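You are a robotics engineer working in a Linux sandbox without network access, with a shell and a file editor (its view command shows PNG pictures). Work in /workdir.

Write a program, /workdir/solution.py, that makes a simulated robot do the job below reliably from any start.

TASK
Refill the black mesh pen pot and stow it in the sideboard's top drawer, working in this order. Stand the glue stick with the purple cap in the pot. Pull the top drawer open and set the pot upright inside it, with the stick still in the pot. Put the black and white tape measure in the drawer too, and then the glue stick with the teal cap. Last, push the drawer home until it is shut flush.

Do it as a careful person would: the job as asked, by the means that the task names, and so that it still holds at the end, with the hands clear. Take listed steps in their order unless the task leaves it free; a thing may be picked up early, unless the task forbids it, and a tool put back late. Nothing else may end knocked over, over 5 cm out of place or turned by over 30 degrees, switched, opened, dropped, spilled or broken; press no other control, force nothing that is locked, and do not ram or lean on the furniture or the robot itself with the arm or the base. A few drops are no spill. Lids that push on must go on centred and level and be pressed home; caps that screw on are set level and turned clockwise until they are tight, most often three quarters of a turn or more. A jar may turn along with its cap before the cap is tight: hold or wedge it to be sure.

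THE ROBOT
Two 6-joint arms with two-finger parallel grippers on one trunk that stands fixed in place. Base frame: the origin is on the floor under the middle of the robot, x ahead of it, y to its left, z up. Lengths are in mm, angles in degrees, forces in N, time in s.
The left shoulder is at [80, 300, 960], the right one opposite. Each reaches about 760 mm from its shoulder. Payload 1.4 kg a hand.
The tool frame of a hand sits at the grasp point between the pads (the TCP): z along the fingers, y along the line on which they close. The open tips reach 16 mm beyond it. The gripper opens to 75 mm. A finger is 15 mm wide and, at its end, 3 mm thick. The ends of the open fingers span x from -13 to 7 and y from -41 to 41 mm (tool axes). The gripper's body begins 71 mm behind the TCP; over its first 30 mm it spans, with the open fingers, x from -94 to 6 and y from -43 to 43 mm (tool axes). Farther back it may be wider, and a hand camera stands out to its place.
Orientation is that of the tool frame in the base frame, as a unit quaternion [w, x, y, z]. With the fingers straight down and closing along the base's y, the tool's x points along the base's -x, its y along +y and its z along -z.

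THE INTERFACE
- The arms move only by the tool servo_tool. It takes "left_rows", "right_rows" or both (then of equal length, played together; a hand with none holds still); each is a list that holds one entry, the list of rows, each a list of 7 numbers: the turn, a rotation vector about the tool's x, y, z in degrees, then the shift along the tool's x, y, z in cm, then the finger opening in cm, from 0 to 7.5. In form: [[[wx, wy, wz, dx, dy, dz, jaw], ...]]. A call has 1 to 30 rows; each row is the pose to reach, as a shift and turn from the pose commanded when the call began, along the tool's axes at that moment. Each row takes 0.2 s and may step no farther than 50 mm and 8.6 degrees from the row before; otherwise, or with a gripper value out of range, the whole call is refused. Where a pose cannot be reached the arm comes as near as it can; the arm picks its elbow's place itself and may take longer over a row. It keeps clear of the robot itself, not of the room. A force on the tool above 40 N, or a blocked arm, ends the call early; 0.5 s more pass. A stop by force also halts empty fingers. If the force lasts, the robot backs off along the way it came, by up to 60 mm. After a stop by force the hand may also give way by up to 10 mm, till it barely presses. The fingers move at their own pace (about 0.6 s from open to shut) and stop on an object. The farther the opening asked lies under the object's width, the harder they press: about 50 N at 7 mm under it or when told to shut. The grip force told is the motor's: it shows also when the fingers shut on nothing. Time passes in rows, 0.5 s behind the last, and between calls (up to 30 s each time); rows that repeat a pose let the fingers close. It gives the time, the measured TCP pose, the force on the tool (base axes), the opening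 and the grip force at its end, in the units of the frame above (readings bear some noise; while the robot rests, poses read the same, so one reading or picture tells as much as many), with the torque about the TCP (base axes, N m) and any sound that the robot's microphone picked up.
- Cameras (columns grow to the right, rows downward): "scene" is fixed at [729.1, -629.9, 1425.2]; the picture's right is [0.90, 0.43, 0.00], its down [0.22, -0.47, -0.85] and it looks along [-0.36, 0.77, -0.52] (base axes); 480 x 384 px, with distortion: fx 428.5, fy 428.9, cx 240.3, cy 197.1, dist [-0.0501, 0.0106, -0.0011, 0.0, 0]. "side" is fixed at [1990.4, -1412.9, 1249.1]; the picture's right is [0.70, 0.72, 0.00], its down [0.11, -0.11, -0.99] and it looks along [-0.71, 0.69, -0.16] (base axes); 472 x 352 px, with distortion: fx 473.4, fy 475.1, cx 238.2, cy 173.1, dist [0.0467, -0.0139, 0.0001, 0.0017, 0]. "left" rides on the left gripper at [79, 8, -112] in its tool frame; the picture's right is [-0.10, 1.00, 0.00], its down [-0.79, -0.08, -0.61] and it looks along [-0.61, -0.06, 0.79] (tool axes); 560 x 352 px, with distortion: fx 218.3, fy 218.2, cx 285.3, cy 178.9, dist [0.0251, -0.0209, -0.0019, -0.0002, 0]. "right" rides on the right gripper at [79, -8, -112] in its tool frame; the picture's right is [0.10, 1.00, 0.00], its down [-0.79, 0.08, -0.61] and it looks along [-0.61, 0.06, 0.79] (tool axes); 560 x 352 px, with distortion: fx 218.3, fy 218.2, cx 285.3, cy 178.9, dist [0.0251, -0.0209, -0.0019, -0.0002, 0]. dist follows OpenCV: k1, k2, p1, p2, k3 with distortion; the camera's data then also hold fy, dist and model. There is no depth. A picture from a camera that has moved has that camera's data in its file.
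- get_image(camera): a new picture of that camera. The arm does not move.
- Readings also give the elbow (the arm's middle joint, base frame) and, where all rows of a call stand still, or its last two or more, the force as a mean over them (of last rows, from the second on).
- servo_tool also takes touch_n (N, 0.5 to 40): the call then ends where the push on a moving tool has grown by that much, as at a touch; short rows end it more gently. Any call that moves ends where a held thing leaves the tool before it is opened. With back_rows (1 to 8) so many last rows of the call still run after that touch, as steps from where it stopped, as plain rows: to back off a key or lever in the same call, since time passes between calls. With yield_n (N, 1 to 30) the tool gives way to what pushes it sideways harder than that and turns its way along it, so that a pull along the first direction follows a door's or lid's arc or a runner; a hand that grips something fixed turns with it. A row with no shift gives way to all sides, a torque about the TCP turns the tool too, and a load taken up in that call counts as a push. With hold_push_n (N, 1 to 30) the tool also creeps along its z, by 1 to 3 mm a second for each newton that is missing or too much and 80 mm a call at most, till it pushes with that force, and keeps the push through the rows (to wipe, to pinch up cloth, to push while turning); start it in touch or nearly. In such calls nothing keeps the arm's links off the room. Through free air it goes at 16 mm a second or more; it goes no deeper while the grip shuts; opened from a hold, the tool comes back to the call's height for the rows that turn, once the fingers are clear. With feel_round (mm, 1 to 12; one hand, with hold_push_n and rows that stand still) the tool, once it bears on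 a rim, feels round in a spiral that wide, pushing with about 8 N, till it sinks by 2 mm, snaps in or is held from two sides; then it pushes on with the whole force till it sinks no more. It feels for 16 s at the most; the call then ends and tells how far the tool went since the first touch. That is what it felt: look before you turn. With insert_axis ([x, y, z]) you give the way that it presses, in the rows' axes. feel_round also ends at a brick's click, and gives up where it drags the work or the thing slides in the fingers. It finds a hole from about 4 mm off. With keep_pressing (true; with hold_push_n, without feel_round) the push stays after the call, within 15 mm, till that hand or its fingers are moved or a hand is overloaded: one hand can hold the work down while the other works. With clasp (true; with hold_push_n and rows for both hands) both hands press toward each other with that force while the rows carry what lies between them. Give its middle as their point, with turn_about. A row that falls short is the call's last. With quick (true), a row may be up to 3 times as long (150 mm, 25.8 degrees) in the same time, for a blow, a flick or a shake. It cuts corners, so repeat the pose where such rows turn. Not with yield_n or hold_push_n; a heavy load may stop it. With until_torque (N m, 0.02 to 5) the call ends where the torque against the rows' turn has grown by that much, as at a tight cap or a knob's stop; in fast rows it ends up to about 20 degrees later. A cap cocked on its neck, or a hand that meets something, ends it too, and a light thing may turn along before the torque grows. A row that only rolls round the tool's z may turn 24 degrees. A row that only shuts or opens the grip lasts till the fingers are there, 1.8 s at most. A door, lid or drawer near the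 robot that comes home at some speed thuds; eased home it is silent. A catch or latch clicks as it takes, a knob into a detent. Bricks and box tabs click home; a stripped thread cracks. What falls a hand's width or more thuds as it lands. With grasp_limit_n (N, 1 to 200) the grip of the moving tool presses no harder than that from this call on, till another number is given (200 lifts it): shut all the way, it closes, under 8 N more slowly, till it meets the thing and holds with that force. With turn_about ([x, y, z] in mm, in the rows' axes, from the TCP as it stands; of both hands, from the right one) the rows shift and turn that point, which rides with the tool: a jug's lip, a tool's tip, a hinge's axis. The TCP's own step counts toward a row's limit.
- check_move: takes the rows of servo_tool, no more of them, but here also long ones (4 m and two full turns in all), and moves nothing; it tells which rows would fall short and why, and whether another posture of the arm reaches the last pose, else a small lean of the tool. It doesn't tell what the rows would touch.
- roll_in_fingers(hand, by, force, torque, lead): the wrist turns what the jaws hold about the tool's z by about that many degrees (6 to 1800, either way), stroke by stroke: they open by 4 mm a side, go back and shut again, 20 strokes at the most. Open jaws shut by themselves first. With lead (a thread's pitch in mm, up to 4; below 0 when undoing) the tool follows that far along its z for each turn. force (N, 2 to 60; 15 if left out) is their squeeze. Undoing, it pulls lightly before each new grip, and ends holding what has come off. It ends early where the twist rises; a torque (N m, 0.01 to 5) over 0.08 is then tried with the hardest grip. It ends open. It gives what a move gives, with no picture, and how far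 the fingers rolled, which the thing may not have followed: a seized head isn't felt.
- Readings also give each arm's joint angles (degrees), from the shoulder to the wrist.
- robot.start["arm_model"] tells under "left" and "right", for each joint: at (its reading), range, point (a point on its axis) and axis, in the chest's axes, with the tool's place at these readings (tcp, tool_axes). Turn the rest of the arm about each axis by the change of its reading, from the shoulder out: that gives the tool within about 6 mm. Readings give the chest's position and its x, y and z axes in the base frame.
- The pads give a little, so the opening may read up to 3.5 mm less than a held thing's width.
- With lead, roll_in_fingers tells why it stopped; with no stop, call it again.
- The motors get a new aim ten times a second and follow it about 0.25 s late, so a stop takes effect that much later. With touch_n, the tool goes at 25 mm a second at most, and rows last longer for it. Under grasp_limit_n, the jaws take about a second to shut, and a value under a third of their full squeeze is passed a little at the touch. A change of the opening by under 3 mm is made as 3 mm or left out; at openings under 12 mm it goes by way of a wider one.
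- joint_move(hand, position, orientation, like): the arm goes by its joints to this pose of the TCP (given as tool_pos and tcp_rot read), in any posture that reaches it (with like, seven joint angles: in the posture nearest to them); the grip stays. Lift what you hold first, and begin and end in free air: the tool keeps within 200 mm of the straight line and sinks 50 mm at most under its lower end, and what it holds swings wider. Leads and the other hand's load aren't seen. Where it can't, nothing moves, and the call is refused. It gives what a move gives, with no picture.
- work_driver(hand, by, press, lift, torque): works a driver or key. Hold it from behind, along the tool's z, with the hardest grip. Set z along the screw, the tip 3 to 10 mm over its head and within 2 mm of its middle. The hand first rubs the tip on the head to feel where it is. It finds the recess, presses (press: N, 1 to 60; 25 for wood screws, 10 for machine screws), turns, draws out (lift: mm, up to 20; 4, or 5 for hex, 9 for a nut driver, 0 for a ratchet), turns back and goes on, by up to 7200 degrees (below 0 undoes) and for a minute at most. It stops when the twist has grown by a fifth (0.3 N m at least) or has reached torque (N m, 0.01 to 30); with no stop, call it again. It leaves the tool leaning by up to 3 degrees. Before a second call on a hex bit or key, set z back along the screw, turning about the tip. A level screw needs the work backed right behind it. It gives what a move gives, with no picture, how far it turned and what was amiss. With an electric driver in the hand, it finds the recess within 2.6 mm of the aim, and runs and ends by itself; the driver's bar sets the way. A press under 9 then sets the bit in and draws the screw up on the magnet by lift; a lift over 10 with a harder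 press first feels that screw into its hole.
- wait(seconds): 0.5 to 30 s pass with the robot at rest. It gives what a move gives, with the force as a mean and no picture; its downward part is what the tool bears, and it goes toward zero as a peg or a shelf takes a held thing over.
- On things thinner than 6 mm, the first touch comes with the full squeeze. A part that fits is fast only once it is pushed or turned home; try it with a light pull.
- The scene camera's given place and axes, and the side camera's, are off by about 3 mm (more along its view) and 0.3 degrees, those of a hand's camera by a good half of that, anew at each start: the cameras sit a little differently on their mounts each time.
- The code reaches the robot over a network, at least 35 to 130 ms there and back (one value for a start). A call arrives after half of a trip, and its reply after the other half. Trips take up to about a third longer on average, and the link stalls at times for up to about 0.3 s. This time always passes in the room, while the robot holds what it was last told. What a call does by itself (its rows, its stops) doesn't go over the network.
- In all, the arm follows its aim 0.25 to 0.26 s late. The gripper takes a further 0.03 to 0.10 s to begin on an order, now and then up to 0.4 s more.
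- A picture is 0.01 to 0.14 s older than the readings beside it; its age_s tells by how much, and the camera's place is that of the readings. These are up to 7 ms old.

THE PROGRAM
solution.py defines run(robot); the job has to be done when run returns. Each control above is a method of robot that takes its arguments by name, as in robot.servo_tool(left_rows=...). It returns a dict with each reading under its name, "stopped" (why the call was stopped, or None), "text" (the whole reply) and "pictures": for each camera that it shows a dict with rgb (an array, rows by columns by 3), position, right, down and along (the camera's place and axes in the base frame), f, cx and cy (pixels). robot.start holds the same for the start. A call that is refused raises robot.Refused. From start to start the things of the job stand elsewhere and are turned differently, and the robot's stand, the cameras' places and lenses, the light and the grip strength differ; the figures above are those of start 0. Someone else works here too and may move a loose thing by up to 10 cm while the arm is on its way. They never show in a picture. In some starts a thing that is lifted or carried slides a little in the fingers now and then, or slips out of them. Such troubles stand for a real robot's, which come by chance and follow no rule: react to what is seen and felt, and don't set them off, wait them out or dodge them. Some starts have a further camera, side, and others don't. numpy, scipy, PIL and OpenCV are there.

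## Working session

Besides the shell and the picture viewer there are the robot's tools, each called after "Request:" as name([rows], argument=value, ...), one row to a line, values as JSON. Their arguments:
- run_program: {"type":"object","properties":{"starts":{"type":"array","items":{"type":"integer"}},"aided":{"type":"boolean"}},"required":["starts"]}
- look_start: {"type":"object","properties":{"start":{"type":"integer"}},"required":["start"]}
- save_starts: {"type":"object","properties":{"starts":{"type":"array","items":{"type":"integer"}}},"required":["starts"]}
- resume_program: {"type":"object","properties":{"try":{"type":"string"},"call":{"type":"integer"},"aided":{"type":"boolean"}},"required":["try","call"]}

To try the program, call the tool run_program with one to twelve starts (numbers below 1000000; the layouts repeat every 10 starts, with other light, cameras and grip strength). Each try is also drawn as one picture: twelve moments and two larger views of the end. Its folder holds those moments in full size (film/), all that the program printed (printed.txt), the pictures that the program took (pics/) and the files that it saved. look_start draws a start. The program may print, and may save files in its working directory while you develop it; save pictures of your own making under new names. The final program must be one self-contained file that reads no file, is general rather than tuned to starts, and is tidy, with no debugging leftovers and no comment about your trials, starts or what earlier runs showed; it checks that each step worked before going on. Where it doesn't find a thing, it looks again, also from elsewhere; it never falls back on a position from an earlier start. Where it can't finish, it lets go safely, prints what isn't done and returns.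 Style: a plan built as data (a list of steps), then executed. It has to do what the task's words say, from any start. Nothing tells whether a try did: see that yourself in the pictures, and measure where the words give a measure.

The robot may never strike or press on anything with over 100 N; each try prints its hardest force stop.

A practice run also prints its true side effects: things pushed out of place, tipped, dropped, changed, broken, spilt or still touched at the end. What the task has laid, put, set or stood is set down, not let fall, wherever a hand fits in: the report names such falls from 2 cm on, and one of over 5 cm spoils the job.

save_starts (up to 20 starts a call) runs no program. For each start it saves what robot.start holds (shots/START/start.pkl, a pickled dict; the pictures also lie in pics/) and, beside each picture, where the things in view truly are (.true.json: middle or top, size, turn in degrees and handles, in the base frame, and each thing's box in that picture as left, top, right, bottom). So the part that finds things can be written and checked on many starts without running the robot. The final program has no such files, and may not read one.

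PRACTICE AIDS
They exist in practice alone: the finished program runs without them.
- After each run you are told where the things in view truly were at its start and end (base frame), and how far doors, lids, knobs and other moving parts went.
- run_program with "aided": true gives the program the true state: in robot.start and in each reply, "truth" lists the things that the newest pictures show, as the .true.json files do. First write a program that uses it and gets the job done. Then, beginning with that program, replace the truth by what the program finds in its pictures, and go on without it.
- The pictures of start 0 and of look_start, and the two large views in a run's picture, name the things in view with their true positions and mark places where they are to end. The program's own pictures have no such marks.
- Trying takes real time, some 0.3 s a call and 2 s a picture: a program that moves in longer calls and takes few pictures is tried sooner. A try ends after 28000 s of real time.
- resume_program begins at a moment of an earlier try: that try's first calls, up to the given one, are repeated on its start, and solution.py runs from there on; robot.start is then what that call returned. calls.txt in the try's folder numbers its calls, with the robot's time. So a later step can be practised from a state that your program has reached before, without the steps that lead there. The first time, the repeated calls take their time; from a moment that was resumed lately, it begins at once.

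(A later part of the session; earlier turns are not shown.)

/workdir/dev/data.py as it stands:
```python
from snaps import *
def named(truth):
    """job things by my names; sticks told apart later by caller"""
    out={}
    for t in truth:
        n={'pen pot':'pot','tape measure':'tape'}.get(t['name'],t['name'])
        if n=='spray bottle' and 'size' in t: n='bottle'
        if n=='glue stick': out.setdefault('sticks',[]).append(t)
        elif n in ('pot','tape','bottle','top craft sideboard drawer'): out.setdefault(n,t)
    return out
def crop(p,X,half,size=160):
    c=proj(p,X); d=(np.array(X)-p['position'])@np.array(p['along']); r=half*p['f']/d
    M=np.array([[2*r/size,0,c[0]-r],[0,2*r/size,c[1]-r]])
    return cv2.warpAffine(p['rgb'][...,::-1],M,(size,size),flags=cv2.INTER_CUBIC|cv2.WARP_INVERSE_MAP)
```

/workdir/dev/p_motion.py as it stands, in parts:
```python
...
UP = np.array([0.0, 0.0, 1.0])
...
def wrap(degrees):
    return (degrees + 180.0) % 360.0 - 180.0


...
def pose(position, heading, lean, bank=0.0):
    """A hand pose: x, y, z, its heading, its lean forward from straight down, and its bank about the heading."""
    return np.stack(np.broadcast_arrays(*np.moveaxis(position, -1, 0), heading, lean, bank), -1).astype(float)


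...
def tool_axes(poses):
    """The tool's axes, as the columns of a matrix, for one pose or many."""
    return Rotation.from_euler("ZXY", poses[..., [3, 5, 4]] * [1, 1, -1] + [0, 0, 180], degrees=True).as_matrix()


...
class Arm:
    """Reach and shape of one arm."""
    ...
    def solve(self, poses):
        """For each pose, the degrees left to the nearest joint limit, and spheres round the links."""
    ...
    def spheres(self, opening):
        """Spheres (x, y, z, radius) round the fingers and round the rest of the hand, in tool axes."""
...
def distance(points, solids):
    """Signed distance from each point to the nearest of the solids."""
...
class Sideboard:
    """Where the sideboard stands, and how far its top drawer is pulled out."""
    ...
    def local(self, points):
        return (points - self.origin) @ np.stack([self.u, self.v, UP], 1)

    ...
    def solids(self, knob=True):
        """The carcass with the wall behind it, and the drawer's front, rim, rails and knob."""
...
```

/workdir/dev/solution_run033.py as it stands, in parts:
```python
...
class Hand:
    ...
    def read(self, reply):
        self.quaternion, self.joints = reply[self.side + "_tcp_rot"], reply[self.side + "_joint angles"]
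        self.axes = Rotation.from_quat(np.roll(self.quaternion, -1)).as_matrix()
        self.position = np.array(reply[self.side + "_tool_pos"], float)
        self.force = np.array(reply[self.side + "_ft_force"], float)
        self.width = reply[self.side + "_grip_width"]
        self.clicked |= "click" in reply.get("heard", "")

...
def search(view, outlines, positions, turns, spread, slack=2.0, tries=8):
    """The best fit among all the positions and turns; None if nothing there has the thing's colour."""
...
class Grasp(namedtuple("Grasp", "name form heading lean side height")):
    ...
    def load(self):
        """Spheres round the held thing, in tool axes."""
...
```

Request:
resume_program(try="033_start303", call=160, aided=true)

```text
start 303: the program crashed; ended at 256 s after 2 calls; force stops 0; side effects: sideboard drawer2 is still touched; glue stick is still touched; picture: runs/035_start303/film.png
truly, at the start (base frame, mm): glue stick middle [506.0, 390.0, 848.0], turned -155.0 degrees; pen pot middle [526.0, 212.0, 849.0], turned 141.0 degrees; top craft sideboard drawer middle [675.0, 180.0, 630.0], slid to 0.0 (shut 0.0, open 308.0); tape measure middle [271.0, 517.0, 833.0], turned -173.0 degrees; glue stick middle [492.0, 498.0, 848.0], turned -178.0 degrees; sponge middle [445.0, 332.0, 816.0]; spray bottle trigger middle [603.0, 542.0, 1025.0], turned to -0.0 degrees (shut 0.0, open 20.0); spray bottle middle [629.0, 516.0, 935.0], turned -45.0 degrees
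truly, at the end (base frame, mm): glue stick middle [545.0, -60.0, 628.0], turned -173.0 degrees; pen pot middle [547.0, -62.0, 624.0], turned 144.0 degrees; top craft sideboard drawer middle [503.0, 8.0, 630.0], slid to 242.7 (shut 0.0, open 308.0); top craft sideboard drawer inside top [544.0, 49.0, 576.0], turned -45.0 degrees; tape measure middle [490.0, 28.0, 609.0], turned 118.0 degrees; glue stick middle [430.0, 34.0, 660.0], turned 79.0 degrees; thread spool middle [585.0, 46.0, 597.0], turned -46.0 degrees; thread spool middle [622.0, 7.0, 597.0], turned -48.0 degrees; thread spool middle [617.0, 79.0, 597.0], turned -42.0 degrees; thread spool middle [657.0, 45.0, 597.0], turned -43.0 degrees; thread spool middle [662.0, -33.0, 597.0], turned -45.0 degrees; ruler middle [634.0, 139.0, 577.0], turned -47.0 degrees; thread spool middle [696.0, 4.0, 597.0], turned -45.0 degrees; silicone glue mat middle [728.0, 106.0, 801.0], turned -135.0 degrees; glue gun trigger middle [722.0, 114.0, 818.0], slid to -0.0 (shut 0.0, open 10.0); sponge middle [445.0, 332.0, 816.0]
truly, parts that move: top craft sideboard drawer slides from 0 (shut) to 308 (open) mm: 0 at the start, 0 to 242.7 on the way, 242.7 at the end; spray bottle trigger turns from 0 (shut) to 20 (open) degrees: -0 at the start, -0 to -0 on the way, -0 at the end; glue gun trigger slides from 0 (shut) to 10 (open) mm: -0 at the start, -0 to -0 on the way, -0 at the end; hot glue stick slides from 0 (shut) to 29 (open) mm: 0 at the start, 0 to 0 on the way, 0 at the end; glue gun switch slides from 0 (shut) to 10 (open) mm: 0 at the start, 0 to 0 on the way, 0 at the end; middle craft sideboard drawer slides from 0 (shut) to 308 (open) mm: 0 at the start, 0 to 0 on the way, 0 at the end; craft scale tare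 button slides from 0 (shut) to 2 (open) mm: -0 at the start, -0 to -0 on the way, -0 at the end; left craft sideboard door turns from 0 (shut) to 108 (open) degrees: 0 at the start, 0 to 0 on the way, 0 at the end
255.5 [431.9  24.1 689.6] [-5.3  2.2 11.6] 23.0 [30.0, 53.6, 0.0, 104.1, -5.0, 61.5, -43.1] [('glue stick', [545.0, -60.0, 628.0], 0), ('pen pot', [547.0, -62.0, 624.0], 0), ('tape measure', [490.0, 28.0, 609.0], 1), ('glue stick', [430.0, 34.0, 660.0], 3)]
clock: 255.5
left_tool_pos: [431.9, 24.1, 689.6]
left_tcp_rot: [0.254, 0.608, 0.722, -0.211]
left_ft_force: [-5.3, 2.2, 11.6]
left_ft_torque: [1.43, 0.16, 0.25]
left_grip_width: 23.0
left_grasp_force: 49.7
left_joint angles: [30.0, 53.6, 0.0, 104.1, -5.0, 61.5, -43.1]
left_elbow: [261.1, 184.1, 1117.0]
right_tool_pos: [270.1, -389.5, 1040.4]
right_tcp_rot: [0.174, 0.169, 0.97, -0.03]
right_ft_force: [-0.4, 0.5, 0.4]
right_ft_torque: [0.0, 0.02, 0.01]
right_grip_width: 69.9
right_grasp_force: 0.1
right_joint angles: [-23.3, -16.9, 0.0, 104.9, 71.7, 88.8, -3.3]
right_elbow: [8.0, -277.9, 1212.9]
Traceback (most recent call last):
  File "solution.py", line 360, in run
    robot.get_image(camera="left"); tell(robot.get_image(camera="scene"))
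                                    ~~~~^^^^^^^^^^^^^^^^^^^^^^^^^^^^^^^^^
  File "solution.py", line 357, in tell
    print(o["clock"], h.position, h.force, h.width, o["left_joint angles"], [(t["name"], t["centre"], t.get("tilt")) for t in o.get("truth", []) if t["name"] in ("glue stick", "pen pot", "tape measure")])
          ~^^^^^^^^^
KeyError: 'clock'
```

```bash
cd /workdir; ls runs/035_start303 runs/035_start303/pics runs/035_start303/film; ls runs/033_start303/pics | tail -12
```

```text
runs/035_start303:
calls.txt
film
film.png
pics
printed.txt
solution.py

runs/035_start303/film:
00_0s.png
01_22s.png
02_39s.png
03_57s.png
04_77s.png
05_97s.png
06_119s.png
07_144s.png
08_170s.png
09_204s.png
10_242s.png
11_256s.png

runs/035_start303/pics:
193_left.json
193_left.png
194_scene.json
194_scene.png
171_left.json
171_left.png
173_left.json
173_left.png
178_left.json
178_left.png
181_left.json
181_left.png
201_left.json
201_left.png
221_right.json
221_right.png
```

View /workdir/runs/035_start303/film.png

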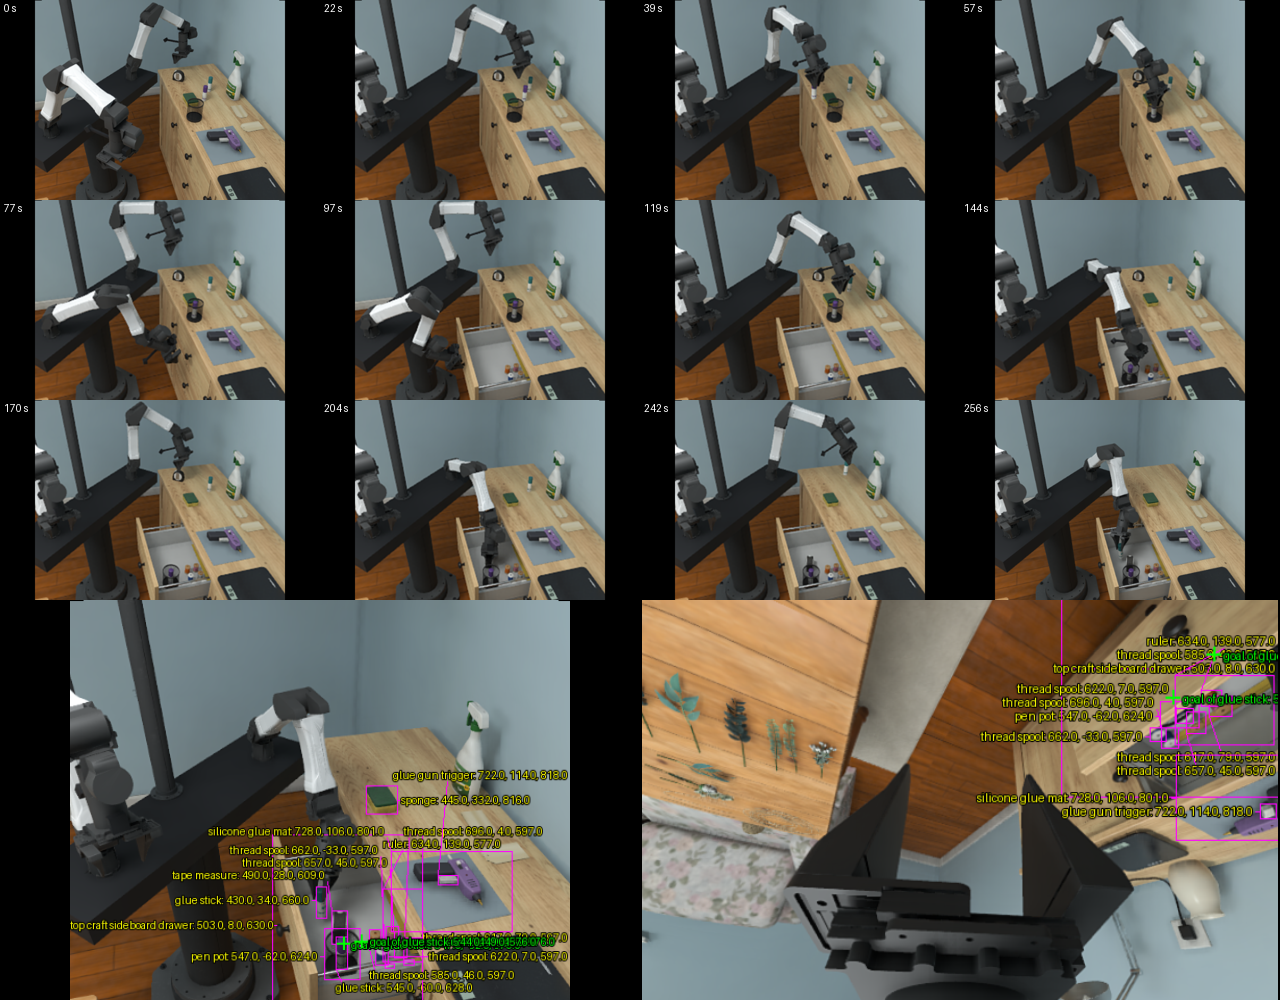

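```bash
cd /workdir; python3 - <<'E'
from PIL import Image
a=Image.open('runs/035_start303/pics/194_scene.png').crop((120,80,360,384)).resize((720,912),Image.LANCZOS)
b=Image.open('runs/035_start303/pics/193_left.png')
im=Image.new('RGB',(720+b.width,912)); im.paste(a,(0,0)); im.paste(b,(720,0)); im.save('view/a.png')
E
cd dev; cat p_motion.py p_vision.py p_job.py > /tmp/sol.py; cd /tmp; python3 - <<'E'
from sol import *
np.set_printoptions(precision=1,suppress=True)
arm=Arm('left')
R=Rotation.from_quat(np.roll([0.254, 0.608, 0.722, -0.211],-1))
h,b,p=R.as_euler('ZXY',degrees=True)
P=pose(np.array([431.9,24.1,689.6]),h,wrap(180-p),b); print(P)
# true board: drawer middle 675,180 at shut
for name,board in (('seen',Sideboard(np.array([549.1,83.6,0]),-45.3,242.7)),):
    print(board.local(P[:3]))
    f,bd=arm.spheres(23); S=np.vstack([f,bd]); C=P[:3]+S[:,:3]@tool_axes(P).T
    for s,c in zip(S,C):
        d=[distance(c[None],[x])[0]-s[3] for x in board.solids()]
        if min(d)<45: print(s,board.local(c),np.argmin(d),round(min(d),1))
    sp,links,rad=arm.solve(P[None])
    for c,r in zip(links[0],rad):
        d=[distance(c[None],[x])[0]-r for x in board.solids()]; print('link',board.local(c),np.argmin(d),round(min(d),1))
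F=np.array([-5.3,2.2,11.6]);T=np.array([1.43,.16,.25])*1000
r=np.cross(F,T)/F.dot(F); print('line of action passes',r, 'local',board.local(P[:3]+r), 'dir', F/np.linalg.norm(F)@np.stack([board.u,board.v,UP],1))
for t in (0,40,80,120): print(board.local(P[:3]+r+t*F/np.linalg.norm(F)), (r+t*F/np.linalg.norm(F))@tool_axes(P))
E
```

```text
[431.9  24.1 689.6 -80.1  38.6   0.2]
[ -40.1 -125.2  689.6]
[ -2.  -13.5   8.    9. ] [ -42.5 -140.   684.5] 3 39.7
[-16.  -15.5 -10.   13. ] [ -43.9 -141.5  707.3] 3 37.3
[-35.  -22.5 -38.   15. ] [ -50.1 -145.9  741. ] 2 39.8
[-44.  -32.5 -66.   17. ] [ -64.4 -148.3  768.5] 2 35.4
[-76.  -32.5 -76.   17. ] [ -49.1 -159.1  796.3] 2 28.9
[-68. -25. -90.  25.] [ -57.1 -144.4  802.3] 2 36.7
[  82.    8. -116.   22.] [-147.7  -40.8  729.2] 5 16.0
link [-41.7 -70.9 876.7] 0 69.5
link [-130.1  -95.   912.8] 0 104.1
link [-166.  -104.8  963.8] 0 155.0
link [-201.8 -114.6 1014.7] 0 203.3
link [-237.7 -124.4 1065.7] 0 252.7
link [-273.5 -134.2 1116.6] 0 292.9
line of action passes [ -7.8 106.9 -23.8] local [-121.6  -55.5  665.8] dir [-0.4 -0.2  0.9]
[-121.6  -55.5  665.8] [ 98.3  10.6 -47.8]
[-138.   -62.3  701.6] [ 83.4  -4.2 -81.8]
[-154.4  -69.2  737.5] [  68.4  -19.1 -115.9]
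[-170.7  -76.1  773.3] [  53.5  -33.9 -149.9]
```

View /workdir/view/a.png

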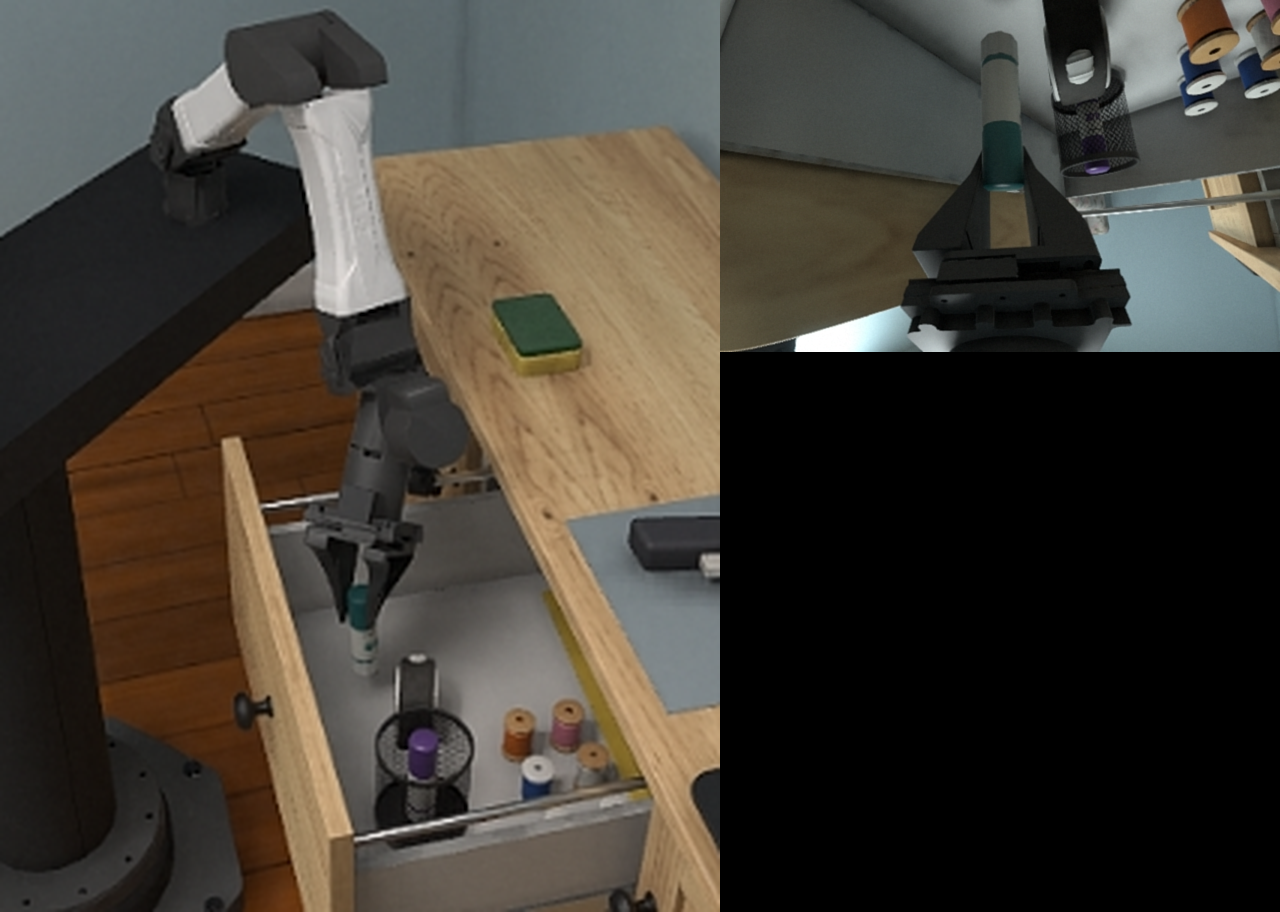

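```bash
cd /workdir; cat dev/p_vision.py
```

```text
# ---------------------------------------------------------------- seeing

def ramp(values, zero, one):
    """The values scaled to run from 0 to 1 between the two limits."""
    return np.clip((values - zero) / (one - zero), 0.0, 1.0)


def colour_channels(rgb, region):
    """How well each pixel fits each colour, with the light's cast and level taken from the wood in the region."""
    logs = np.log(rgb + 6.0)
    level = logs.mean(-1)
    tint = cv2.GaussianBlur(logs[..., [0, 2]] - logs[..., [1]], (0, 0), 0.6)
    wood, usual = np.float32([(0.15, -0.28), (0.13, -0.24)])
    for radius in (0.14, 0.12, 0.1, 0.08):
        like = (np.linalg.norm(tint - wood, axis=-1) < radius) & (level > 4.0) & region
        wood = np.median(tint[like], 0) if like.sum() > 1000 else usual
    level -= np.median(level[like]) if like.sum() > 1000 else 4.85
    tint += usual - wood

    def near(colour, inner, outer):
        return ramp(np.linalg.norm(tint - np.float32(colour), axis=-1), outer, inner)

    red, blue = tint[..., 0], tint[..., 1]
    return {"wood": near((0.16, -0.28), 0.13, 0.22) * ramp(level, -0.9, -0.6),
            "dark": near((0.0, 0.0), 0.33, 0.5) * ramp(level, -0.4, -0.9),
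            "black": near((0.0, 0.0), 0.2, 0.4) * ramp(level, -0.6, -1.4),
            "white": near((0.0, 0.0), 0.1, 0.2) * ramp(level, -0.6, -0.25),
            "purple": ramp(blue, 0.1, 0.35) * ramp(red, 0.02, 0.15),
            "teal": ramp(red, -0.2, -0.4) * ramp(blue, -0.2, -0.1),
            "green": ramp(red, -0.02, -0.15) * ramp(blue, -0.12, -0.25)}


class View:
    """A picture without its distortion, split into colours."""

    def __init__(self, picture, on_hand, board=None):
        self.on_hand = on_hand
        self.origin = np.array(picture["position"], float)
        self.axes = Rotation.from_matrix(np.array([picture[k] for k in ("right", "down", "along")]).T).as_matrix()
        self.focal = np.array([picture["f"], picture["fy"]])
        self.centre = np.array([picture["cx"], picture["cy"]])
        lens = np.vstack([np.c_[np.diag(self.focal), self.centre], UP])
        maps = cv2.initUndistortRectifyMap(lens, np.array(picture["dist"], float), None, lens,
                                           picture["rgb"].shape[1::-1], cv2.CV_32F)
        self.rgb = cv2.remap(picture["rgb"], *maps, cv2.INTER_CUBIC, None, cv2.BORDER_REPLICATE).astype(np.float32)
        self.seen = cv2.remap(np.ones(self.rgb.shape[:2], np.uint8), *maps, cv2.INTER_NEAREST) > 0
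        self.colours = colour_channels(self.rgb, self.region(board.wood(self.origin)) if board else self.seen)

    def turn_about(self, pivot, turn):
        self.origin, self.axes = pivot + turn.apply(self.origin - pivot), turn.as_matrix() @ self.axes

    def depth(self, points):
        return (points - self.origin) @ self.axes[:, 2]

    def project(self, points):
        local = (points - self.origin) @ self.axes
        return self.centre + self.focal * local[..., :2] / np.maximum(local[..., 2:], 1.0)

    def region(self, points):
        """The part of the picture that the hull of the points covers, with a narrow margin."""
        mask = np.zeros(self.seen.shape, np.uint8)
        points = points[self.depth(points) > 10]
        if len(points) > 2:
            hull = cv2.convexHull(np.round(self.project(points)).astype(np.int32))
            cv2.fillConvexPoly(mask, hull, 1)
            cv2.polylines(mask, [hull], True, 1, 6)
        return mask > 0

    def hide(self, points):
        self.seen &= ~self.region(points)

    def sample(self, image, pixels):
        """The image's values at the pixels; NaN where they are hidden."""
        image = np.where(self.seen, image, np.float32("nan"))
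        return map_coordinates(image, [pixels[..., 1], pixels[..., 0]], order=1, cval=np.nan)


Outline = namedtuple("Outline", "colour points sign facing", defaults=(1.0, None))
Outline.__doc__ = "The hull of the points has the colour inside (sign 1) or outside (-1), if it faces the camera."
Sighting = namedtuple("Sighting", "position turn quality form", defaults=(None,))


def stick_outlines(colour):
    """The cap and the body."""
    return [Outline(colour, np.vstack([ring(STICK_R, CAP_Z, STICK_H - 2), ring(STICK_R - 2, STICK_H)])),
            Outline("white", ring(STICK_R, 0, CAP_Z))]


def pot_outlines():
    """The base, the rim, and the opening within the rim as it shows from the pot's +x side."""
    opening = ring(36.3, 94.5, count=32)
    opening[:, 2] += 3.2 * np.clip(opening[:, 0] / 12, -1, 1)
    return [Outline("dark", ring(40, 0, 7, count=32)), Outline("dark", ring(40, 91, POT_H - 0.5, count=32)),
            Outline("dark", opening, -1.0)]


def tape_outlines():
    """The case, the button, and the label on either face."""
    arch = [(34 * np.cos(a), 32 + 33 * np.sin(a)) for a in np.radians(np.arange(-15, 196, 15))] + [(33, 0), (-33, 0)]
    faces = [ring(27, s * 15.5)[:, [0, 2, 1]] + 32 * UP for s in (-1, 1)]
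    case = np.array([(x, y, z) for x, z in arch for y in (-14.9, 14.9)])
    button = np.array([(35 * np.cos(a), y, 32 + 35 * np.sin(a)) for a in np.radians([34, 48, 62]) for y in (-7, 7)])
    labels = [Outline("white", face, facing=np.sign(face[0]) * [0, 1, 0]) for face in faces]
    return [Outline("dark", case), Outline("white", button, facing=np.array([0.55, 0, 0.83])), *labels]


def bottle_outlines():
    """The shoulder, the label, the foot and the collar."""
    def oval(*heights):
        return ring(1, *heights, count=36) * [52, 29, 1]

    label = oval(8, 95)
    return [Outline("white", np.vstack([oval(100, 125), ring(13, 195)])), Outline("green", label[label[:, 1] < -12]),
            Outline("wood", oval(0, 70), -1.0), Outline("green", ring(17, 203, 226, count=12))]


def knob_outline(u, z):
    head = np.vstack([ring(KNOB_WIDTH / 2 * np.cos(a), 11 * np.sin(a)) for a in np.radians(np.arange(-75, 76, 25))])
    return Outline("black", head[:, [0, 2, 1]] + [u, 0, z])


def toppled(outlines, axis, shift):
    """The outlines of a thing that has fallen over about one of its axes."""
    turn = Rotation.from_euler(axis, 90, degrees=True)
    return [o._replace(points=turn.apply(o.points) + shift, facing=None if o.facing is None else turn.apply(o.facing))
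            for o in outlines]


OUTLINES = {
    "knob": [knob_outline(0, 0)],
    "knobs": [knob_outline(0, 0), knob_outline(0, -236), knob_outline(-265, 0), knob_outline(265, 0)],
    "sideboard": [Outline("wood", np.vstack([cuboid(np.linspace(-TOP_U, TOP_U, 29), TOP_V, (TOP_Z - 20, TOP_Z)),
                                             cuboid(np.linspace(-680, 680, 29), (22, TOP_V[1]), (100,))]))],
}


def contrast(view, outlines, positions, turns, slack):
    """For each placing of a thing, how well its outlines part their colours from the surroundings, up to 1."""
    angles = np.arange(32) * np.pi / 16
    normals = np.stack([np.cos(angles), np.sin(angles)], 1)
    gap = (1.0 + slack * view.focal[0] / np.maximum(view.depth(positions), 50))[:, None, None] * normals
    total, weight = 0.0, 0.0
    for outline in outlines:
        pixels = view.project(positions[:, None] + outline.points @ turns.transpose(0, 2, 1))
        corners = np.take_along_axis(pixels, (pixels @ normals[::2].T).argmax(1)[..., None], 1)
        border = np.stack([corners, (corners + np.roll(corners, -1, 1)) / 2], 2).reshape(-1, 32, 2)
        inner, outer = (view.sample(view.colours[outline.colour], border + s * gap) for s in (-1, 1))
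        steps = np.nan_to_num(outline.sign * (inner - outer), nan=0.2).mean(1)
        shown = 1.0 if outline.facing is None else facing(view, positions, turns @ outline.facing)
        total, weight = total + shown * steps, weight + shown
    return total / weight


def facing(view, positions, normals):
    """How squarely faces with these normals show to the camera, from 0 to 1."""
    towards = view.origin - positions
    return ramp((towards * normals).sum(-1) / np.linalg.norm(towards, axis=-1), 0.25, 0.6)


def edges(view, outline, position, turn, reach):
    """Points along an outline, with the normal there, the edge found within reach, and its strength."""
    depths = view.depth(position + turn.apply(outline.points))
    points = outline.points[depths >= min(20, np.sort(depths)[-3])]
    pixels = view.project(position + turn.apply(points))
    order = cv2.convexHull(pixels.astype(np.float32), returnPoints=False)[:, 0]
    order = np.r_[order, order[0]]
    sides = np.diff(pixels[order], axis=0)
    lengths = np.linalg.norm(sides, axis=1)
    along = np.r_[0, np.cumsum(np.minimum(lengths, 300))]
    marks = np.arange(0, along[-1], max(2.0, along[-1] / 300))
    side = np.searchsorted(along, marks, "right") - 1
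    points = np.stack([np.interp(marks, along, column) for column in points[order].T], 1)
    normals = sides[side, ::-1] * [1, -1] / lengths[side, None]
    pixels = view.project(position + turn.apply(points))

    offsets = np.arange(-reach - 2, reach + 2.1, 0.5)
    probes = pixels[:, None] + offsets[:, None] * normals[:, None]
    colour = outline.sign * view.sample(view.colours[outline.colour], probes)
    rgb = np.stack([view.sample(view.rgb[..., k], probes) for k in range(3)], -1)
    colour, rgb = ((np.roll(a, 1, 0) + a + np.roll(a, -1, 0)) / 3 for a in (colour, rgb))
    step = (colour[:, :-8] + colour[:, 2:-6] - colour[:, 6:-2] - colour[:, 8:]) / 2
    slope = np.linalg.norm(rgb[:, 3:-5] - rgb[:, 5:-3], axis=-1)
    offsets = offsets[4:-4]
    merit = np.nan_to_num(ramp(step, 0.1, 0.35) * slope) * np.exp(-(offsets / (reach + 1)) ** 2)
    rows, best = np.arange(len(points)), np.clip(merit.argmax(1), 1, len(offsets) - 2)
    before, peak, after = (np.nan_to_num(slope[rows, best + k]) for k in (-1, 0, 1))
    found = offsets[best] + np.clip(0.25 * (after - before) / np.maximum(2 * peak - before - after, 1e-3), -0.5, 0.5)
    strength = np.where(np.isnan(step[:, len(offsets) // 2]), np.nan, np.nan_to_num(ramp(step[rows, best], 0.1, 0.4)))
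    return points, normals, pixels + found[:, None] * normals, strength


def refine(view, outlines, position, turn, spread, slack):
    """Fits a thing's outlines to edges up to slack mm away; spread is how far its position and turn may be off."""
    def placing(change):
        return position + change[:3], Rotation.from_rotvec(change[3:], degrees=True) * turn

    def misses(change):
        place, rotation = placing(change)
        return ((view.project(place + rotation.apply(points)) - targets) * normals).sum(1)

    change = np.zeros(6)
    widest = np.clip(slack * view.focal[0] / np.linalg.norm(position - view.origin), 4, 16)
    for reach in np.round(np.geomspace(widest, 2, 6)):
        place, rotation = placing(change)
        shown = [o for o in outlines if o.facing is None or facing(view, place, rotation.apply(o.facing)) > 0.5]
        found = [edges(view, outline, place, rotation, reach) for outline in shown]
        points, normals, targets, strength = map(np.concatenate, zip(*found))
        for _ in range(3):
            miss = misses(change)
            weights = np.nan_to_num(strength) / (1 + (3 * miss / reach) ** 2) ** 2
            slopes = np.stack([misses(change + 0.01 * e) - miss for e in np.eye(6)], 1) / 0.01
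            prior = 1.0 / np.square(spread)
            change -= np.linalg.solve(slopes.T * weights @ slopes + np.diag(prior),
                                      slopes.T * weights @ miss + prior * change)
    support = np.nan_to_num(strength * ramp(np.abs(misses(change)), 1.8, 0.9), nan=0.25)
    shares = np.concatenate([np.full(len(part[0]), 1 / len(part[0])) for part in found])
    return Sighting(*placing(change), np.average(support, weights=shares))


def search(view, outlines, positions, turns, spread, slack=2.0, tries=8):
    """The best fit among all the positions and turns; None if nothing there has the thing's colour."""
    first = outlines[0]
    probe = first.points.mean(0) + 0.7 * (first.points - first.points.mean(0))[::len(first.points) // 7]
    matrices = turns.as_matrix()
    colour = view.sample(view.colours[first.colour],
                         view.project(positions[:, None, None] + probe @ matrices.transpose(0, 2, 1)))
    in_view = (view.depth(positions + first.points.mean(0)) > 50)[:, None] & ~np.isnan(colour).all(-1)
    place, turn = np.nonzero(in_view & (np.nan_to_num(colour, nan=0.3).mean(-1) > 0.25))
    if not len(place):
        return None
    scores = np.concatenate([contrast(view, outlines, positions[place[part]], matrices[turn[part]], slack)
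                             for part in np.array_split(np.arange(len(place)), len(place) // 4000 + 1)])
    sightings = []
    while len(sightings) < tries and scores.max() > 0.1:
        k = scores.argmax()
        sightings.append(refine(view, outlines, positions[place[k]], turns[turn[k]], spread, 3 * slack))
        scores[np.linalg.norm(positions[place] - positions[place[k]], axis=1) < 4 * slack] = 0
    return max(sightings, key=lambda s: s.quality, default=None)


def yaws(*degrees):
    return Rotation.from_euler("z", np.array(degrees, float)[:, None], degrees=True)


def yaw_of(turn):
    x = turn.apply([1.0, 0.0, 0.0])
    return np.degrees(np.arctan2(x[1], x[0]))


def sight_sideboard(view):
    """Finds the wooden top with the wall rising behind it and the room beyond its ends."""
    wood = cuboid(np.linspace(-665, 665, 11), (40, 220, 405), (TOP_Z,))
    other = np.vstack([cuboid(np.linspace(-665, 665, 11), (TOP_V[1] + 25,), (TOP_Z + 10,)),
                       cuboid((-TOP_U - 35, TOP_U + 35), (60, 170, 280, 390), (TOP_Z + 10,))])
    signs = np.r_[np.full(len(wood), 1.0), np.full(len(other), -1.5)]
    image = cv2.GaussianBlur(view.colours["wood"], (0, 0), 1.5)
    origins = cuboid(np.arange(-600, 900, 30), np.arange(200, 760, 20), (0,))
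    placings = []
    for turn in yaws(*range(-90, 91, 3)):
        values = view.sample(image, view.project(turn.apply(origins)[:, None] + turn.apply(np.vstack([wood, other]))))
        scores = np.nan_to_num(values - 0.4) @ signs
        placings.append((scores.max(), turn.apply(origins[scores.argmax()]), turn))
    fits = [refine(view, OUTLINES["sideboard"], origin, turn, (60, 60, 2, 0.2, 0.2, 5), 50)
            for _, origin, turn in sorted(placings, key=lambda p: -p[0])[:3]]
    best = max(fits, key=lambda s: s.quality)
    return Sideboard(best.position * [1, 1, 0], yaw_of(best.turn)) if best.quality > 0.29 else None


def sight_knobs(view, board, outlines, near, reach, sure):
    """Looks for the top drawer's knob within reach (u, v, z) of the place given."""
    steps = cuboid(*(np.arange(-r, r + 1, step) for r, step in zip(reach, (6, 20, 6))))
    turns = Rotation.from_euler("ZYX", cuboid((-6, 0, 6), (-3, 0, 3), (0,)) + [board.yaw, 0, 0], degrees=True)
    found = search(view, OUTLINES[outlines], near + board.point(*steps.T) - board.origin, turns,
                   (30, 30, 30, 4, 4, 4), 4.0, 4)
    return found if found and found.quality > sure else None


def sight_edge(view, board, vs, z):
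    """The v, among these, of a front edge of the wood at this height; None if none shows."""
    us, slopes = np.arange(-160, 161, 8), np.arange(-0.12, 0.13, 0.015)
    lines = board.point(us, vs[:, None, None] + slopes[:, None] * us, z)
    behind, before = (view.sample(view.colours["wood"], view.project(lines + d * board.v)) for d in (4, -4))
    steps = np.nan_to_num(behind - before).mean(-1).max(-1)
    return vs[steps.argmax()] if steps.max() > 0.2 else None


def sight_bare_top(view, board):
    """Places on the top with some of its wood showing round them, unlike those on a mat."""
    places = board.top()
    wood = view.sample(view.colours["wood"], view.project(places[:, None] + ring(55, 0, count=12)))
    return places[np.nan_to_num(wood, nan=0.3).mean(1) > 0.2]


def sight_clutter(view, board):
    """Points of the drawer's floor that are not seen to be clear."""
    points = board.floor()
    logs = cv2.GaussianBlur(np.log(view.rgb + 6), (0, 0), 1.0)
    change = cv2.morphologyEx(logs, cv2.MORPH_GRADIENT, np.ones((3, 3))).max(-1)
    return points[~(view.sample(change, view.project(points)) < 0.3)]


def righting(sighting):
    """The turn that takes out the tilt which the hand's play gives to a sighting of a standing thing."""
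    return Rotation.align_vectors([UP], [sighting.turn.apply(UP)])[0]


def turned(sighting, pivot, turn):
    return sighting._replace(position=pivot + turn.apply(sighting.position - pivot), turn=turn * sighting.turn)
```

```bash
cd /workdir; ls runs/034_start303 | head -60 | tr '\n' ' '; ls dev | tr '\n' ' '; cat dev/m.py; python3 - <<'E'
import pickle,glob
o=pickle.load(open(sorted(glob.glob('runs/034_start303/snap_02*'))[0],'rb'))
print(o.keys()); 
for t in o['truth']: print(t)
E
grep -a -B1 -A14 '=== drawer_open ()' runs/034_start303/log.txt | cut -c1-150; ls -d runs/*/ | wc -l
```

```text
calls.txt film film.png log.txt pics printed.txt snap_001_scene_x.pkl snap_002_right_x.pkl snap_003_scene_x.pkl snap_004_left_x.pkl snap_005_left_x.pkl snap_006_left_x.pkl snap_007_left_x.pkl snap_008_left_x.pkl snap_009_left_x.pkl snap_010_right_x.pkl snap_011_right_x.pkl snap_012_right_x.pkl snap_013_right_x.pkl snap_014_right_x.pkl snap_015_right_x.pkl snap_016_left_x.pkl snap_017_left_x.pkl snap_018_left_x.pkl snap_019_left_x.pkl snap_020_left_x.pkl snap_021_left_x.pkl snap_022_left_x.pkl snap_023_left_x.pkl snap_024_left_x.pkl snap_025_left_x.pkl snap_026_left_x.pkl snap_027_left_x.pkl snap_028_left_x.pkl snap_029_left_x.pkl snap_030_left_x.pkl snap_031_left_x.pkl snap_032_left_x.pkl snap_033_left_x.pkl snap_034_left_x.pkl snap_035_left_x.pkl snap_036_right_x.pkl solution.py base.py calib.py carry.py cols.py crops.py data.py dbg.py e1.py e2.py e3.py e50.py e51.py e52.py e53.py e54.py e55.py e56.py e57.py ed.py edit.py fake.py g1.py g2.py inject.py jumps.py knobs1.py lib.py lint.py log.py m.py mkresume.py ortho.py p_job.py p_job_v1.py p_job_v2.py p_job_v3.py p_job_v4.py p_motion.py p_motion_v1.py p_motion_v2.py p_motion_v3.py p_motion_v4.py p_vision.py p_vision_v1.py p_vision_v2.py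 p_vision_v3.py p_vision_v4.py pull.py push.py resume_tail.py room.py room2.py room3.py show.py slides.py snaps.py solution_run033.py t1.py t10.py t11.py t2.py t20.py t21.py t22.py t23.py t24.py t25.py t26.py t27.py t28.py t29.py t3.py t30.py t31.py t32.py t33.py t34.py t35.py t36.py t37.py t4.py t5.py t6.py t7.py t8.py t9.py t_board.py t_btn.py t_edge.py t_fp.py t_hand.py t_in.py t_knob.py t_scene.py t_shape.py troubles.py util.py # m.py cols scale run:n run:n ...
from lib import *
from util import mont
cols,k=int(sys.argv[1]),float(sys.argv[2]); ims=[]
for a in sys.argv[3:]:
    run,n=a.split(':'); ims.append(draw(snap_view(load(run,int(n))),[],None,k=k))
mont(ims,'/workdir/view/a.png',cols,1,labels=sys.argv[3:])
dict_keys(['stopped', 'text', 'taken', 'truth', 'pictures', 'grasp', 'forms', 'arms', 'board', 'things'])
{'name': 'glue stick', 'centre': [520.0, 209.0, 853.0], 'size': [25.0, 24.0, 97.0], 'yaw': -179.0, 'tilt': 3, 'foot_top_z': [804.0, 902.0]}
{'name': 'pen pot', 'centre': [526.0, 212.0, 849.0], 'size': [80.0, 80.0, 98.0], 'yaw': 140.0, 'tilt': 0, 'foot_top_z': [800.0, 898.0]}
{'name': 'top craft sideboard drawer', 'centre': [491.0, -4.0, 630.0], 'handles': [[381.0, -114.0, 660.0]], 'moves': 'slides', 'axis': [-0.71, -0.71, 0.0], 'now': 259.8, 'shut_open': [0.0, 308.0]}
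{'name': 'top craft sideboard drawer inside', 'top': [532.0, 37.0, 576.0], 'size': [371.0, 319.0], 'yaw': -45.0}
{'name': 'tape measure', 'centre': [271.0, 517.0, 833.0], 'size': [72.0, 32.0, 67.0], 'yaw': -173.0, 'tilt': 1, 'foot_top_z': [800.0, 867.0]}
{'name': 'glue stick', 'centre': [492.0, 498.0, 848.0], 'size': [25.0, 24.0, 97.0], 'yaw': -178.0, 'tilt': 0, 'foot_top_z': [800.0, 897.0]}
{'name': 'sponge', 'centre': [445.0, 332.0, 816.0], 'corners': [[456.0, 279.0, 829.0], [498.0, 322.0, 803.0], [435.0, 385.0, 803.0], [393.0, 343.0, 803.0]], 'top_z': 832.0}
{'name': 'hot glue stick', 'centre': [706.0, 185.0, 818.0], 'moves': 'slides', 'axis': [0.71, -0.71, 0.0], 'now': 0.0, 'shut_open': [0.0, 29.0]}
{'name': 'cordless glue gun', 'centre': [733.0, 101.0, 818.0], 'size': [153.0, 123.0, 32.0], 'yaw': -45.0, 'tilt': 0, 'foot_top_z': [802.0, 834.0]}
{'name': 'glue gun trigger', 'centre': [722.0, 114.0, 818.0], 'moves': 'slides', 'axis': [-0.71, 0.71, 0.0], 'now': -0.0, 'shut_open': [0.0, 10.0]}
{'name': 'plywood gift tag', 'centre': [714.0, 389.0, 801.0], 'size': [110.0, 64.0, 3.0], 'yaw': -49.0, 'tilt': 0, 'foot_top_z': [800.0, 803.0]}
{'name': 'silicone glue mat', 'centre': [728.0, 106.0, 801.0], 'size': [200.0, 220.0, 2.0], 'yaw': -135.0, 'tilt': 0, 'foot_top_z': [800.0, 802.0]}
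{'name': 'plywood gift tag', 'centre': [806.0, 297.0, 801.0], 'size': [110.0, 64.0, 3.0], 'yaw': -135.0, 'tilt': 0, 'foot_top_z': [800.0, 803.0]}
{'name': 'spray bottle', 'centre': [629.0, 516.0, 935.0], 'size': [111.0, 58.0, 270.0], 'yaw': -45.0, 'tilt': 0, 'foot_top_z': [800.0, 1070.0]}
{'name': 'spray bottle trigger', 'centre': [603.0, 542.0, 1025.0], 'handles': [[599.0, 547.0, 1020.0]], 'moves': 'turns', 'axis': [-0.71, -0.71, 0.0], 'pivot': [606.0, 539.0, 1048.0], 'now': -0.0, 'shut_open': [0.0, 20.0]}
{'name': 'thread spool', 'centre': [573.0, 34.0, 597.0], 'size': [28.0, 28.0, 43.0], 'yaw': -46.0, 'tilt': 0, 'foot_top_z': [575.0, 618.0]}
=== open_drawer -> None board ([552.6 87.2 0.0],-45.3,265.9)
=== drawer_open ()
> travel (right,[270.0 -390.0 1040.0 -20.0 20.0 0.0])
> travel (left,[429.0 42.0 900.0 -35.0 5.0 0.0])
 l #69 t113 aim [429.0 42.0 900.0 -35.0 5.0 0.0] err [-0.3 2.4 3.9] F [-9.4 5.8 -2.1] w74.8  
snap 16 left
   T glue stick [519.0, 212.0, 852.0] tilt 0 z [804.0, 901.0]
   T pen pot [526.0, 212.0, 849.0] tilt 0 z [800.0, 898.0]
   T tape measure [271.0, 517.0, 833.0] tilt 1 z [800.0, 867.0]
   T glue stick [492.0, 498.0, 848.0] tilt 0 z [800.0, 897.0]
edge 5.0
edge -242.9
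=== drawer_open -> True board ([549.1 83.6 0.0],-45.3,259.9)
=== stow (pot)
> pick (pot,.)
 < plan_grasp (pot,.) ((pot,form,-20.8,30,42,91),True) 
134
```

```bash
cd /workdir/dev; cat lib.py; cat > t38.py <<'E'
# error of the board's u as known, and of the hand's u in the drawer
import re,glob,pickle,numpy as np
np.set_printoptions(precision=0,suppress=True)
for f in sorted(glob.glob('/workdir/runs/0[23]*/log.txt')):
    d=f[:-7]; L=open(f,errors='replace').read().split('\n')
    i=[k for k,l in enumerate(L) if '=== drawer_open ()' in l]
    if not i: continue
    n=[int(l.split()[1]) for l in L[i[-1]:] if l.startswith('snap')]
    if not n: continue
    o=pickle.load(open(glob.glob(d+'snap_%03d_*'%n[0])[0],'rb'))
    t=[t for t in o.get('truth',[]) if t['name']=='top craft sideboard drawer']
    if not t: continue
    t=t[0]; v=-np.array(t['axis']); v/=np.linalg.norm(v); 
    ins=[x for x in o['truth'] if 'inside' in x['name']]
    yaw=np.radians(o['board'][1]); u=np.array([np.cos(yaw),np.sin(yaw),0])
    du=(o['board'][0]-np.array(t['handles'][0]))@u
    # hand error along u when holding in the drawer
    errs=[]
    for k,l in enumerate(L):
        m=re.match(r'\s*> set_down \(\((pot|tape|teal stick),form,(.*?),(.*?),(.*?),(.*?)\),\[(.*?)\]',l)
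        if not m: continue
        foot=np.array(m[6].split(),float); nm={'pot':'pen pot','tape':'tape measure'}.get(m[1],'glue stick')
        if foot[2]>700: continue
        c=[np.array(eval(re.search(r'\[.*?\]',x)[0])) for x in L[k:k+45] if x.strip().startswith('T '+nm)]
        if c:
            e=min((x-foot for x in c),key=lambda e:np.hypot(e[0],e[1])); errs.append(e@u+du)
    print(d.split('/')[-2],n[0],'board u err %.0f'%du,' thing u err in drawer',np.array(errs))
E
python3 t38.py
```

```text
from data import *
import time
class DBG:
    move=staticmethod(lambda *a:None)
for f in ('p_motion','p_vision','p_job'): exec(compile(open(f'/workdir/dev/{f}.py').read(),f,'exec'),globals())
np.set_printoptions(precision=1,suppress=True,linewidth=220)
STARTS=list(range(11))+list(range(12,20))
def draw(view,outlines,s,img=None,k=1,col=(0,0,255)):
    if img is None:
        img=(view.rgb[...,::-1]*np.where(view.seen,1,.6)[...,None]+np.where(view.seen,0,40)[...,None]*np.array([1,0,0])).astype(np.uint8)
        if k!=1: img=cv2.resize(img,None,fx=k,fy=k,interpolation=cv2.INTER_CUBIC)
    if s is None: return img
    for o in outlines:
        if o.facing is not None and facing(view,s.position,s.turn.apply(o.facing))<.5: continue
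        P=s.position+s.turn.apply(o.points); P=P[view.depth(P)>20]
        h=cv2.convexHull((((view.project(P)+.5)*k-.5)*16).astype(np.int32)); cv2.polylines(img,[h],True,col,1,cv2.LINE_AA,4)
    return img
def hide_arms(v,p,arms,cam):
    for side,a in arms.items():
        cover(v,a['p'],a['R'],a['width'])
        if side!=cam:
            h,b,pt=Rotation.from_matrix(a['R']).as_euler('ZXY',degrees=True); A=Arm(side)
            _,links,r=A.solve(pose(a['p'],h,wrap(180-pt),b)[None]); 
            for c,rr in zip(links[0],r): v.hide(c+rr*.75*cuboid(*[(-1,1)]*3))
            for x,y,z,rr in A.spheres(a['width'])[1]: v.hide(a['p']+a['R']@[x,y,z]+rr*.75*cuboid(*[(-1,1)]*3))
def start_arms(st):
    return {s:dict(p=np.array(st[s+'_tool_pos']),R=Rotation.from_quat(np.roll(st[s+'_tcp_rot'],-1)).as_matrix(),width=75.) for s in ('left','right')}
def foot(t): return np.array([*t['centre'][:2],t['foot_top_z'][0]],float)
TURNS={'tape':yaws(*range(0,360,15)),'bottle':yaws(*range(0,360,20))}
def turns_for(n,v): return TURNS.get(n,yaws(np.degrees(np.arctan2(-v.axes[1,2],-v.axes[0,2]))))
def snap_view(o,cam=None):
    cam=cam or list(o['pictures'])[0]; v=View(o['pictures'][cam],cam!='scene',o.get('board') and Sideboard(*o['board']))
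    for side,a in o['arms'].items():
        h=Hand.__new__(Hand); h.side=side; h.arm=Arm(side); h.position=a['p']; h.axes=a['R']; h.width=a['width']; h.aim=a['aim']
        for hull in h.hulls(side!=cam): v.hide(hull)
    return v
def load(run,n):
    f=glob.glob(f'/workdir/runs/{run}*/snap_{n:03d}_*.pkl')[0]; return pickle.load(open(f,'rb'))
def thing(o,n): p,q=o['things'][n]; return Sighting(p,Rotation.from_quat(q),1)

def start_snap(i):
    st=pickle.load(open(f'/workdir/shots/{i}/start.pkl','rb')); arms=start_arms(st)
    for side,a in arms.items():
        h,b,pt=Rotation.from_matrix(a['R']).as_euler('ZXY',degrees=True); a['aim']=pose(a['p'],h,wrap(180-pt),b)
    return dict(pictures=st['pictures'],arms=arms)
020_start110 16 board u err -1  thing u err in drawer [ 6.  7. -3.]
020_start111 14 board u err -0  thing u err in drawer [9.]
020_start112 15 board u err -5  thing u err in drawer [ 5. 15. -0.]
020_start113 17 board u err -7  thing u err in drawer [ -1. -18.  -5.]
020_start114 15 board u err -3  thing u err in drawer [ -7.  -3. -10.]
020_start115 14 board u err -7  thing u err in drawer [ -3.   0. -14.]
020_start116 15 board u err -10  thing u err in drawer []
020_start117 15 board u err -1  thing u err in drawer [ 2.  3. -7.]
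020_start118 15 board u err -1  thing u err in drawer [ 5. 13.  2.]
020_start119 17 board u err -1  thing u err in drawer [ 3.  8. -6.]
021_start111 14 board u err 1  thing u err in drawer [12. 10. -1.]
021_start120 17 board u err -21  thing u err in drawer [-13.  -7. -25.]
021_start121 14 board u err -9  thing u err in drawer [-3.  3. -8.]
021_start122 17 board u err -15  thing u err in drawer [ -1.  -2. -10.]
021_start123 16 board u err -15  thing u err in drawer [ -7.  -9. -13.]
021_start124 15 board u err -8  thing u err in drawer [ -9.  -7. -16.]
021_start125 14 board u err -2  thing u err in drawer [-2. 13. -6.]
021_start126 18 board u err -0  thing u err in drawer [12. 14.  6.]
021_start127 17 board u err -8  thing u err in drawer [ -5.   0. -10.]
021_start128 14 board u err 10  thing u err in drawer [11. 21.  9.]
021_start129 14 board u err -1  thing u err in drawer [ 2. 11. -6.]
026_start219 14 board u err -1  thing u err in drawer [  4.   2. -11.]
026_start220 16 board u err -12  thing u err in drawer [ -5.  -2. -16.]
026_start226 15 board u err -5  thing u err in drawer [ 5. -2. -6.]
026_start236 14 board u err -4  thing u err in drawer [-0.  7. -7.]
026_start250 16 board u err -7  thing u err in drawer [ 2.  3. -9.]
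026_start259 16 board u err -2  thing u err in drawer [  0.  -0. -12.]
026_start266 14 board u err -8  thing u err in drawer [ 2.  6. -7.]
026_start276 16 board u err -14  thing u err in drawer [  0.   0. -10.]
027_start132 14 board u err -15  thing u err in drawer [  0. -12.  -9.]
027_start135 16 board u err -1  thing u err in drawer [-4.  1.]
027_start137 17 board u err -3  thing u err in drawer [-0. -2.  2.]
027_start138 15 board u err 0  thing u err in drawer [ 6. 12.]
029_start135 16 board u err -1  thing u err in drawer [ 3. -2. -2.]
029_start137 16 board u err -1  thing u err in drawer [ 1. -2. -7.]
029_start145 14 board u err 0  thing u err in drawer [1. 2. 7.]
029_start147 15 board u err -2  thing u err in drawer [  1. -14.]
030_start142 18 board u err -14  thing u err in drawer [-2.  2. -4.]
030_start149 22 board u err -2  thing u err in drawer [-3.  8. -7.]
031_start144 19 board u err -3  thing u err in drawer [ -3.  -0. -11.]
031_start147 27 board u err -2  thing u err in drawer [  1.  -5. -10.]
031_start155 27 board u err -2  thing u err in drawer [ 0.  7. -7.]
032_start157 17 board u err -4  thing u err in drawer [ -1.  -8. -13.]
032_start159 15 board u err 2  thing u err in drawer [ 3. 11. -4.]
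032_start160 15 board u err -6  thing u err in drawer [ 1.  5. -9.]
032_start162 14 board u err -14  thing u err in drawer [ -4.   1. -13.]
032_start164 15 board u err -3  thing u err in drawer [  3.   0. -12.]
032_start165 14 board u err -0  thing u err in drawer [ -0.   6. -11.]
032_start166 14 board u err -4  thing u err in drawer [-2. 11.  0.]
032_start167 17 board u err -1  thing u err in drawer [ 5.  1. -5.]
032_start168 19 board u err -6  thing u err in drawer [ 3.  2. -8.]
032_start169 16 board u err -3  thing u err in drawer [ 0.  4. -8.]
034_start303 16 board u err -22  thing u err in drawer [-14. -16. -25.]
```

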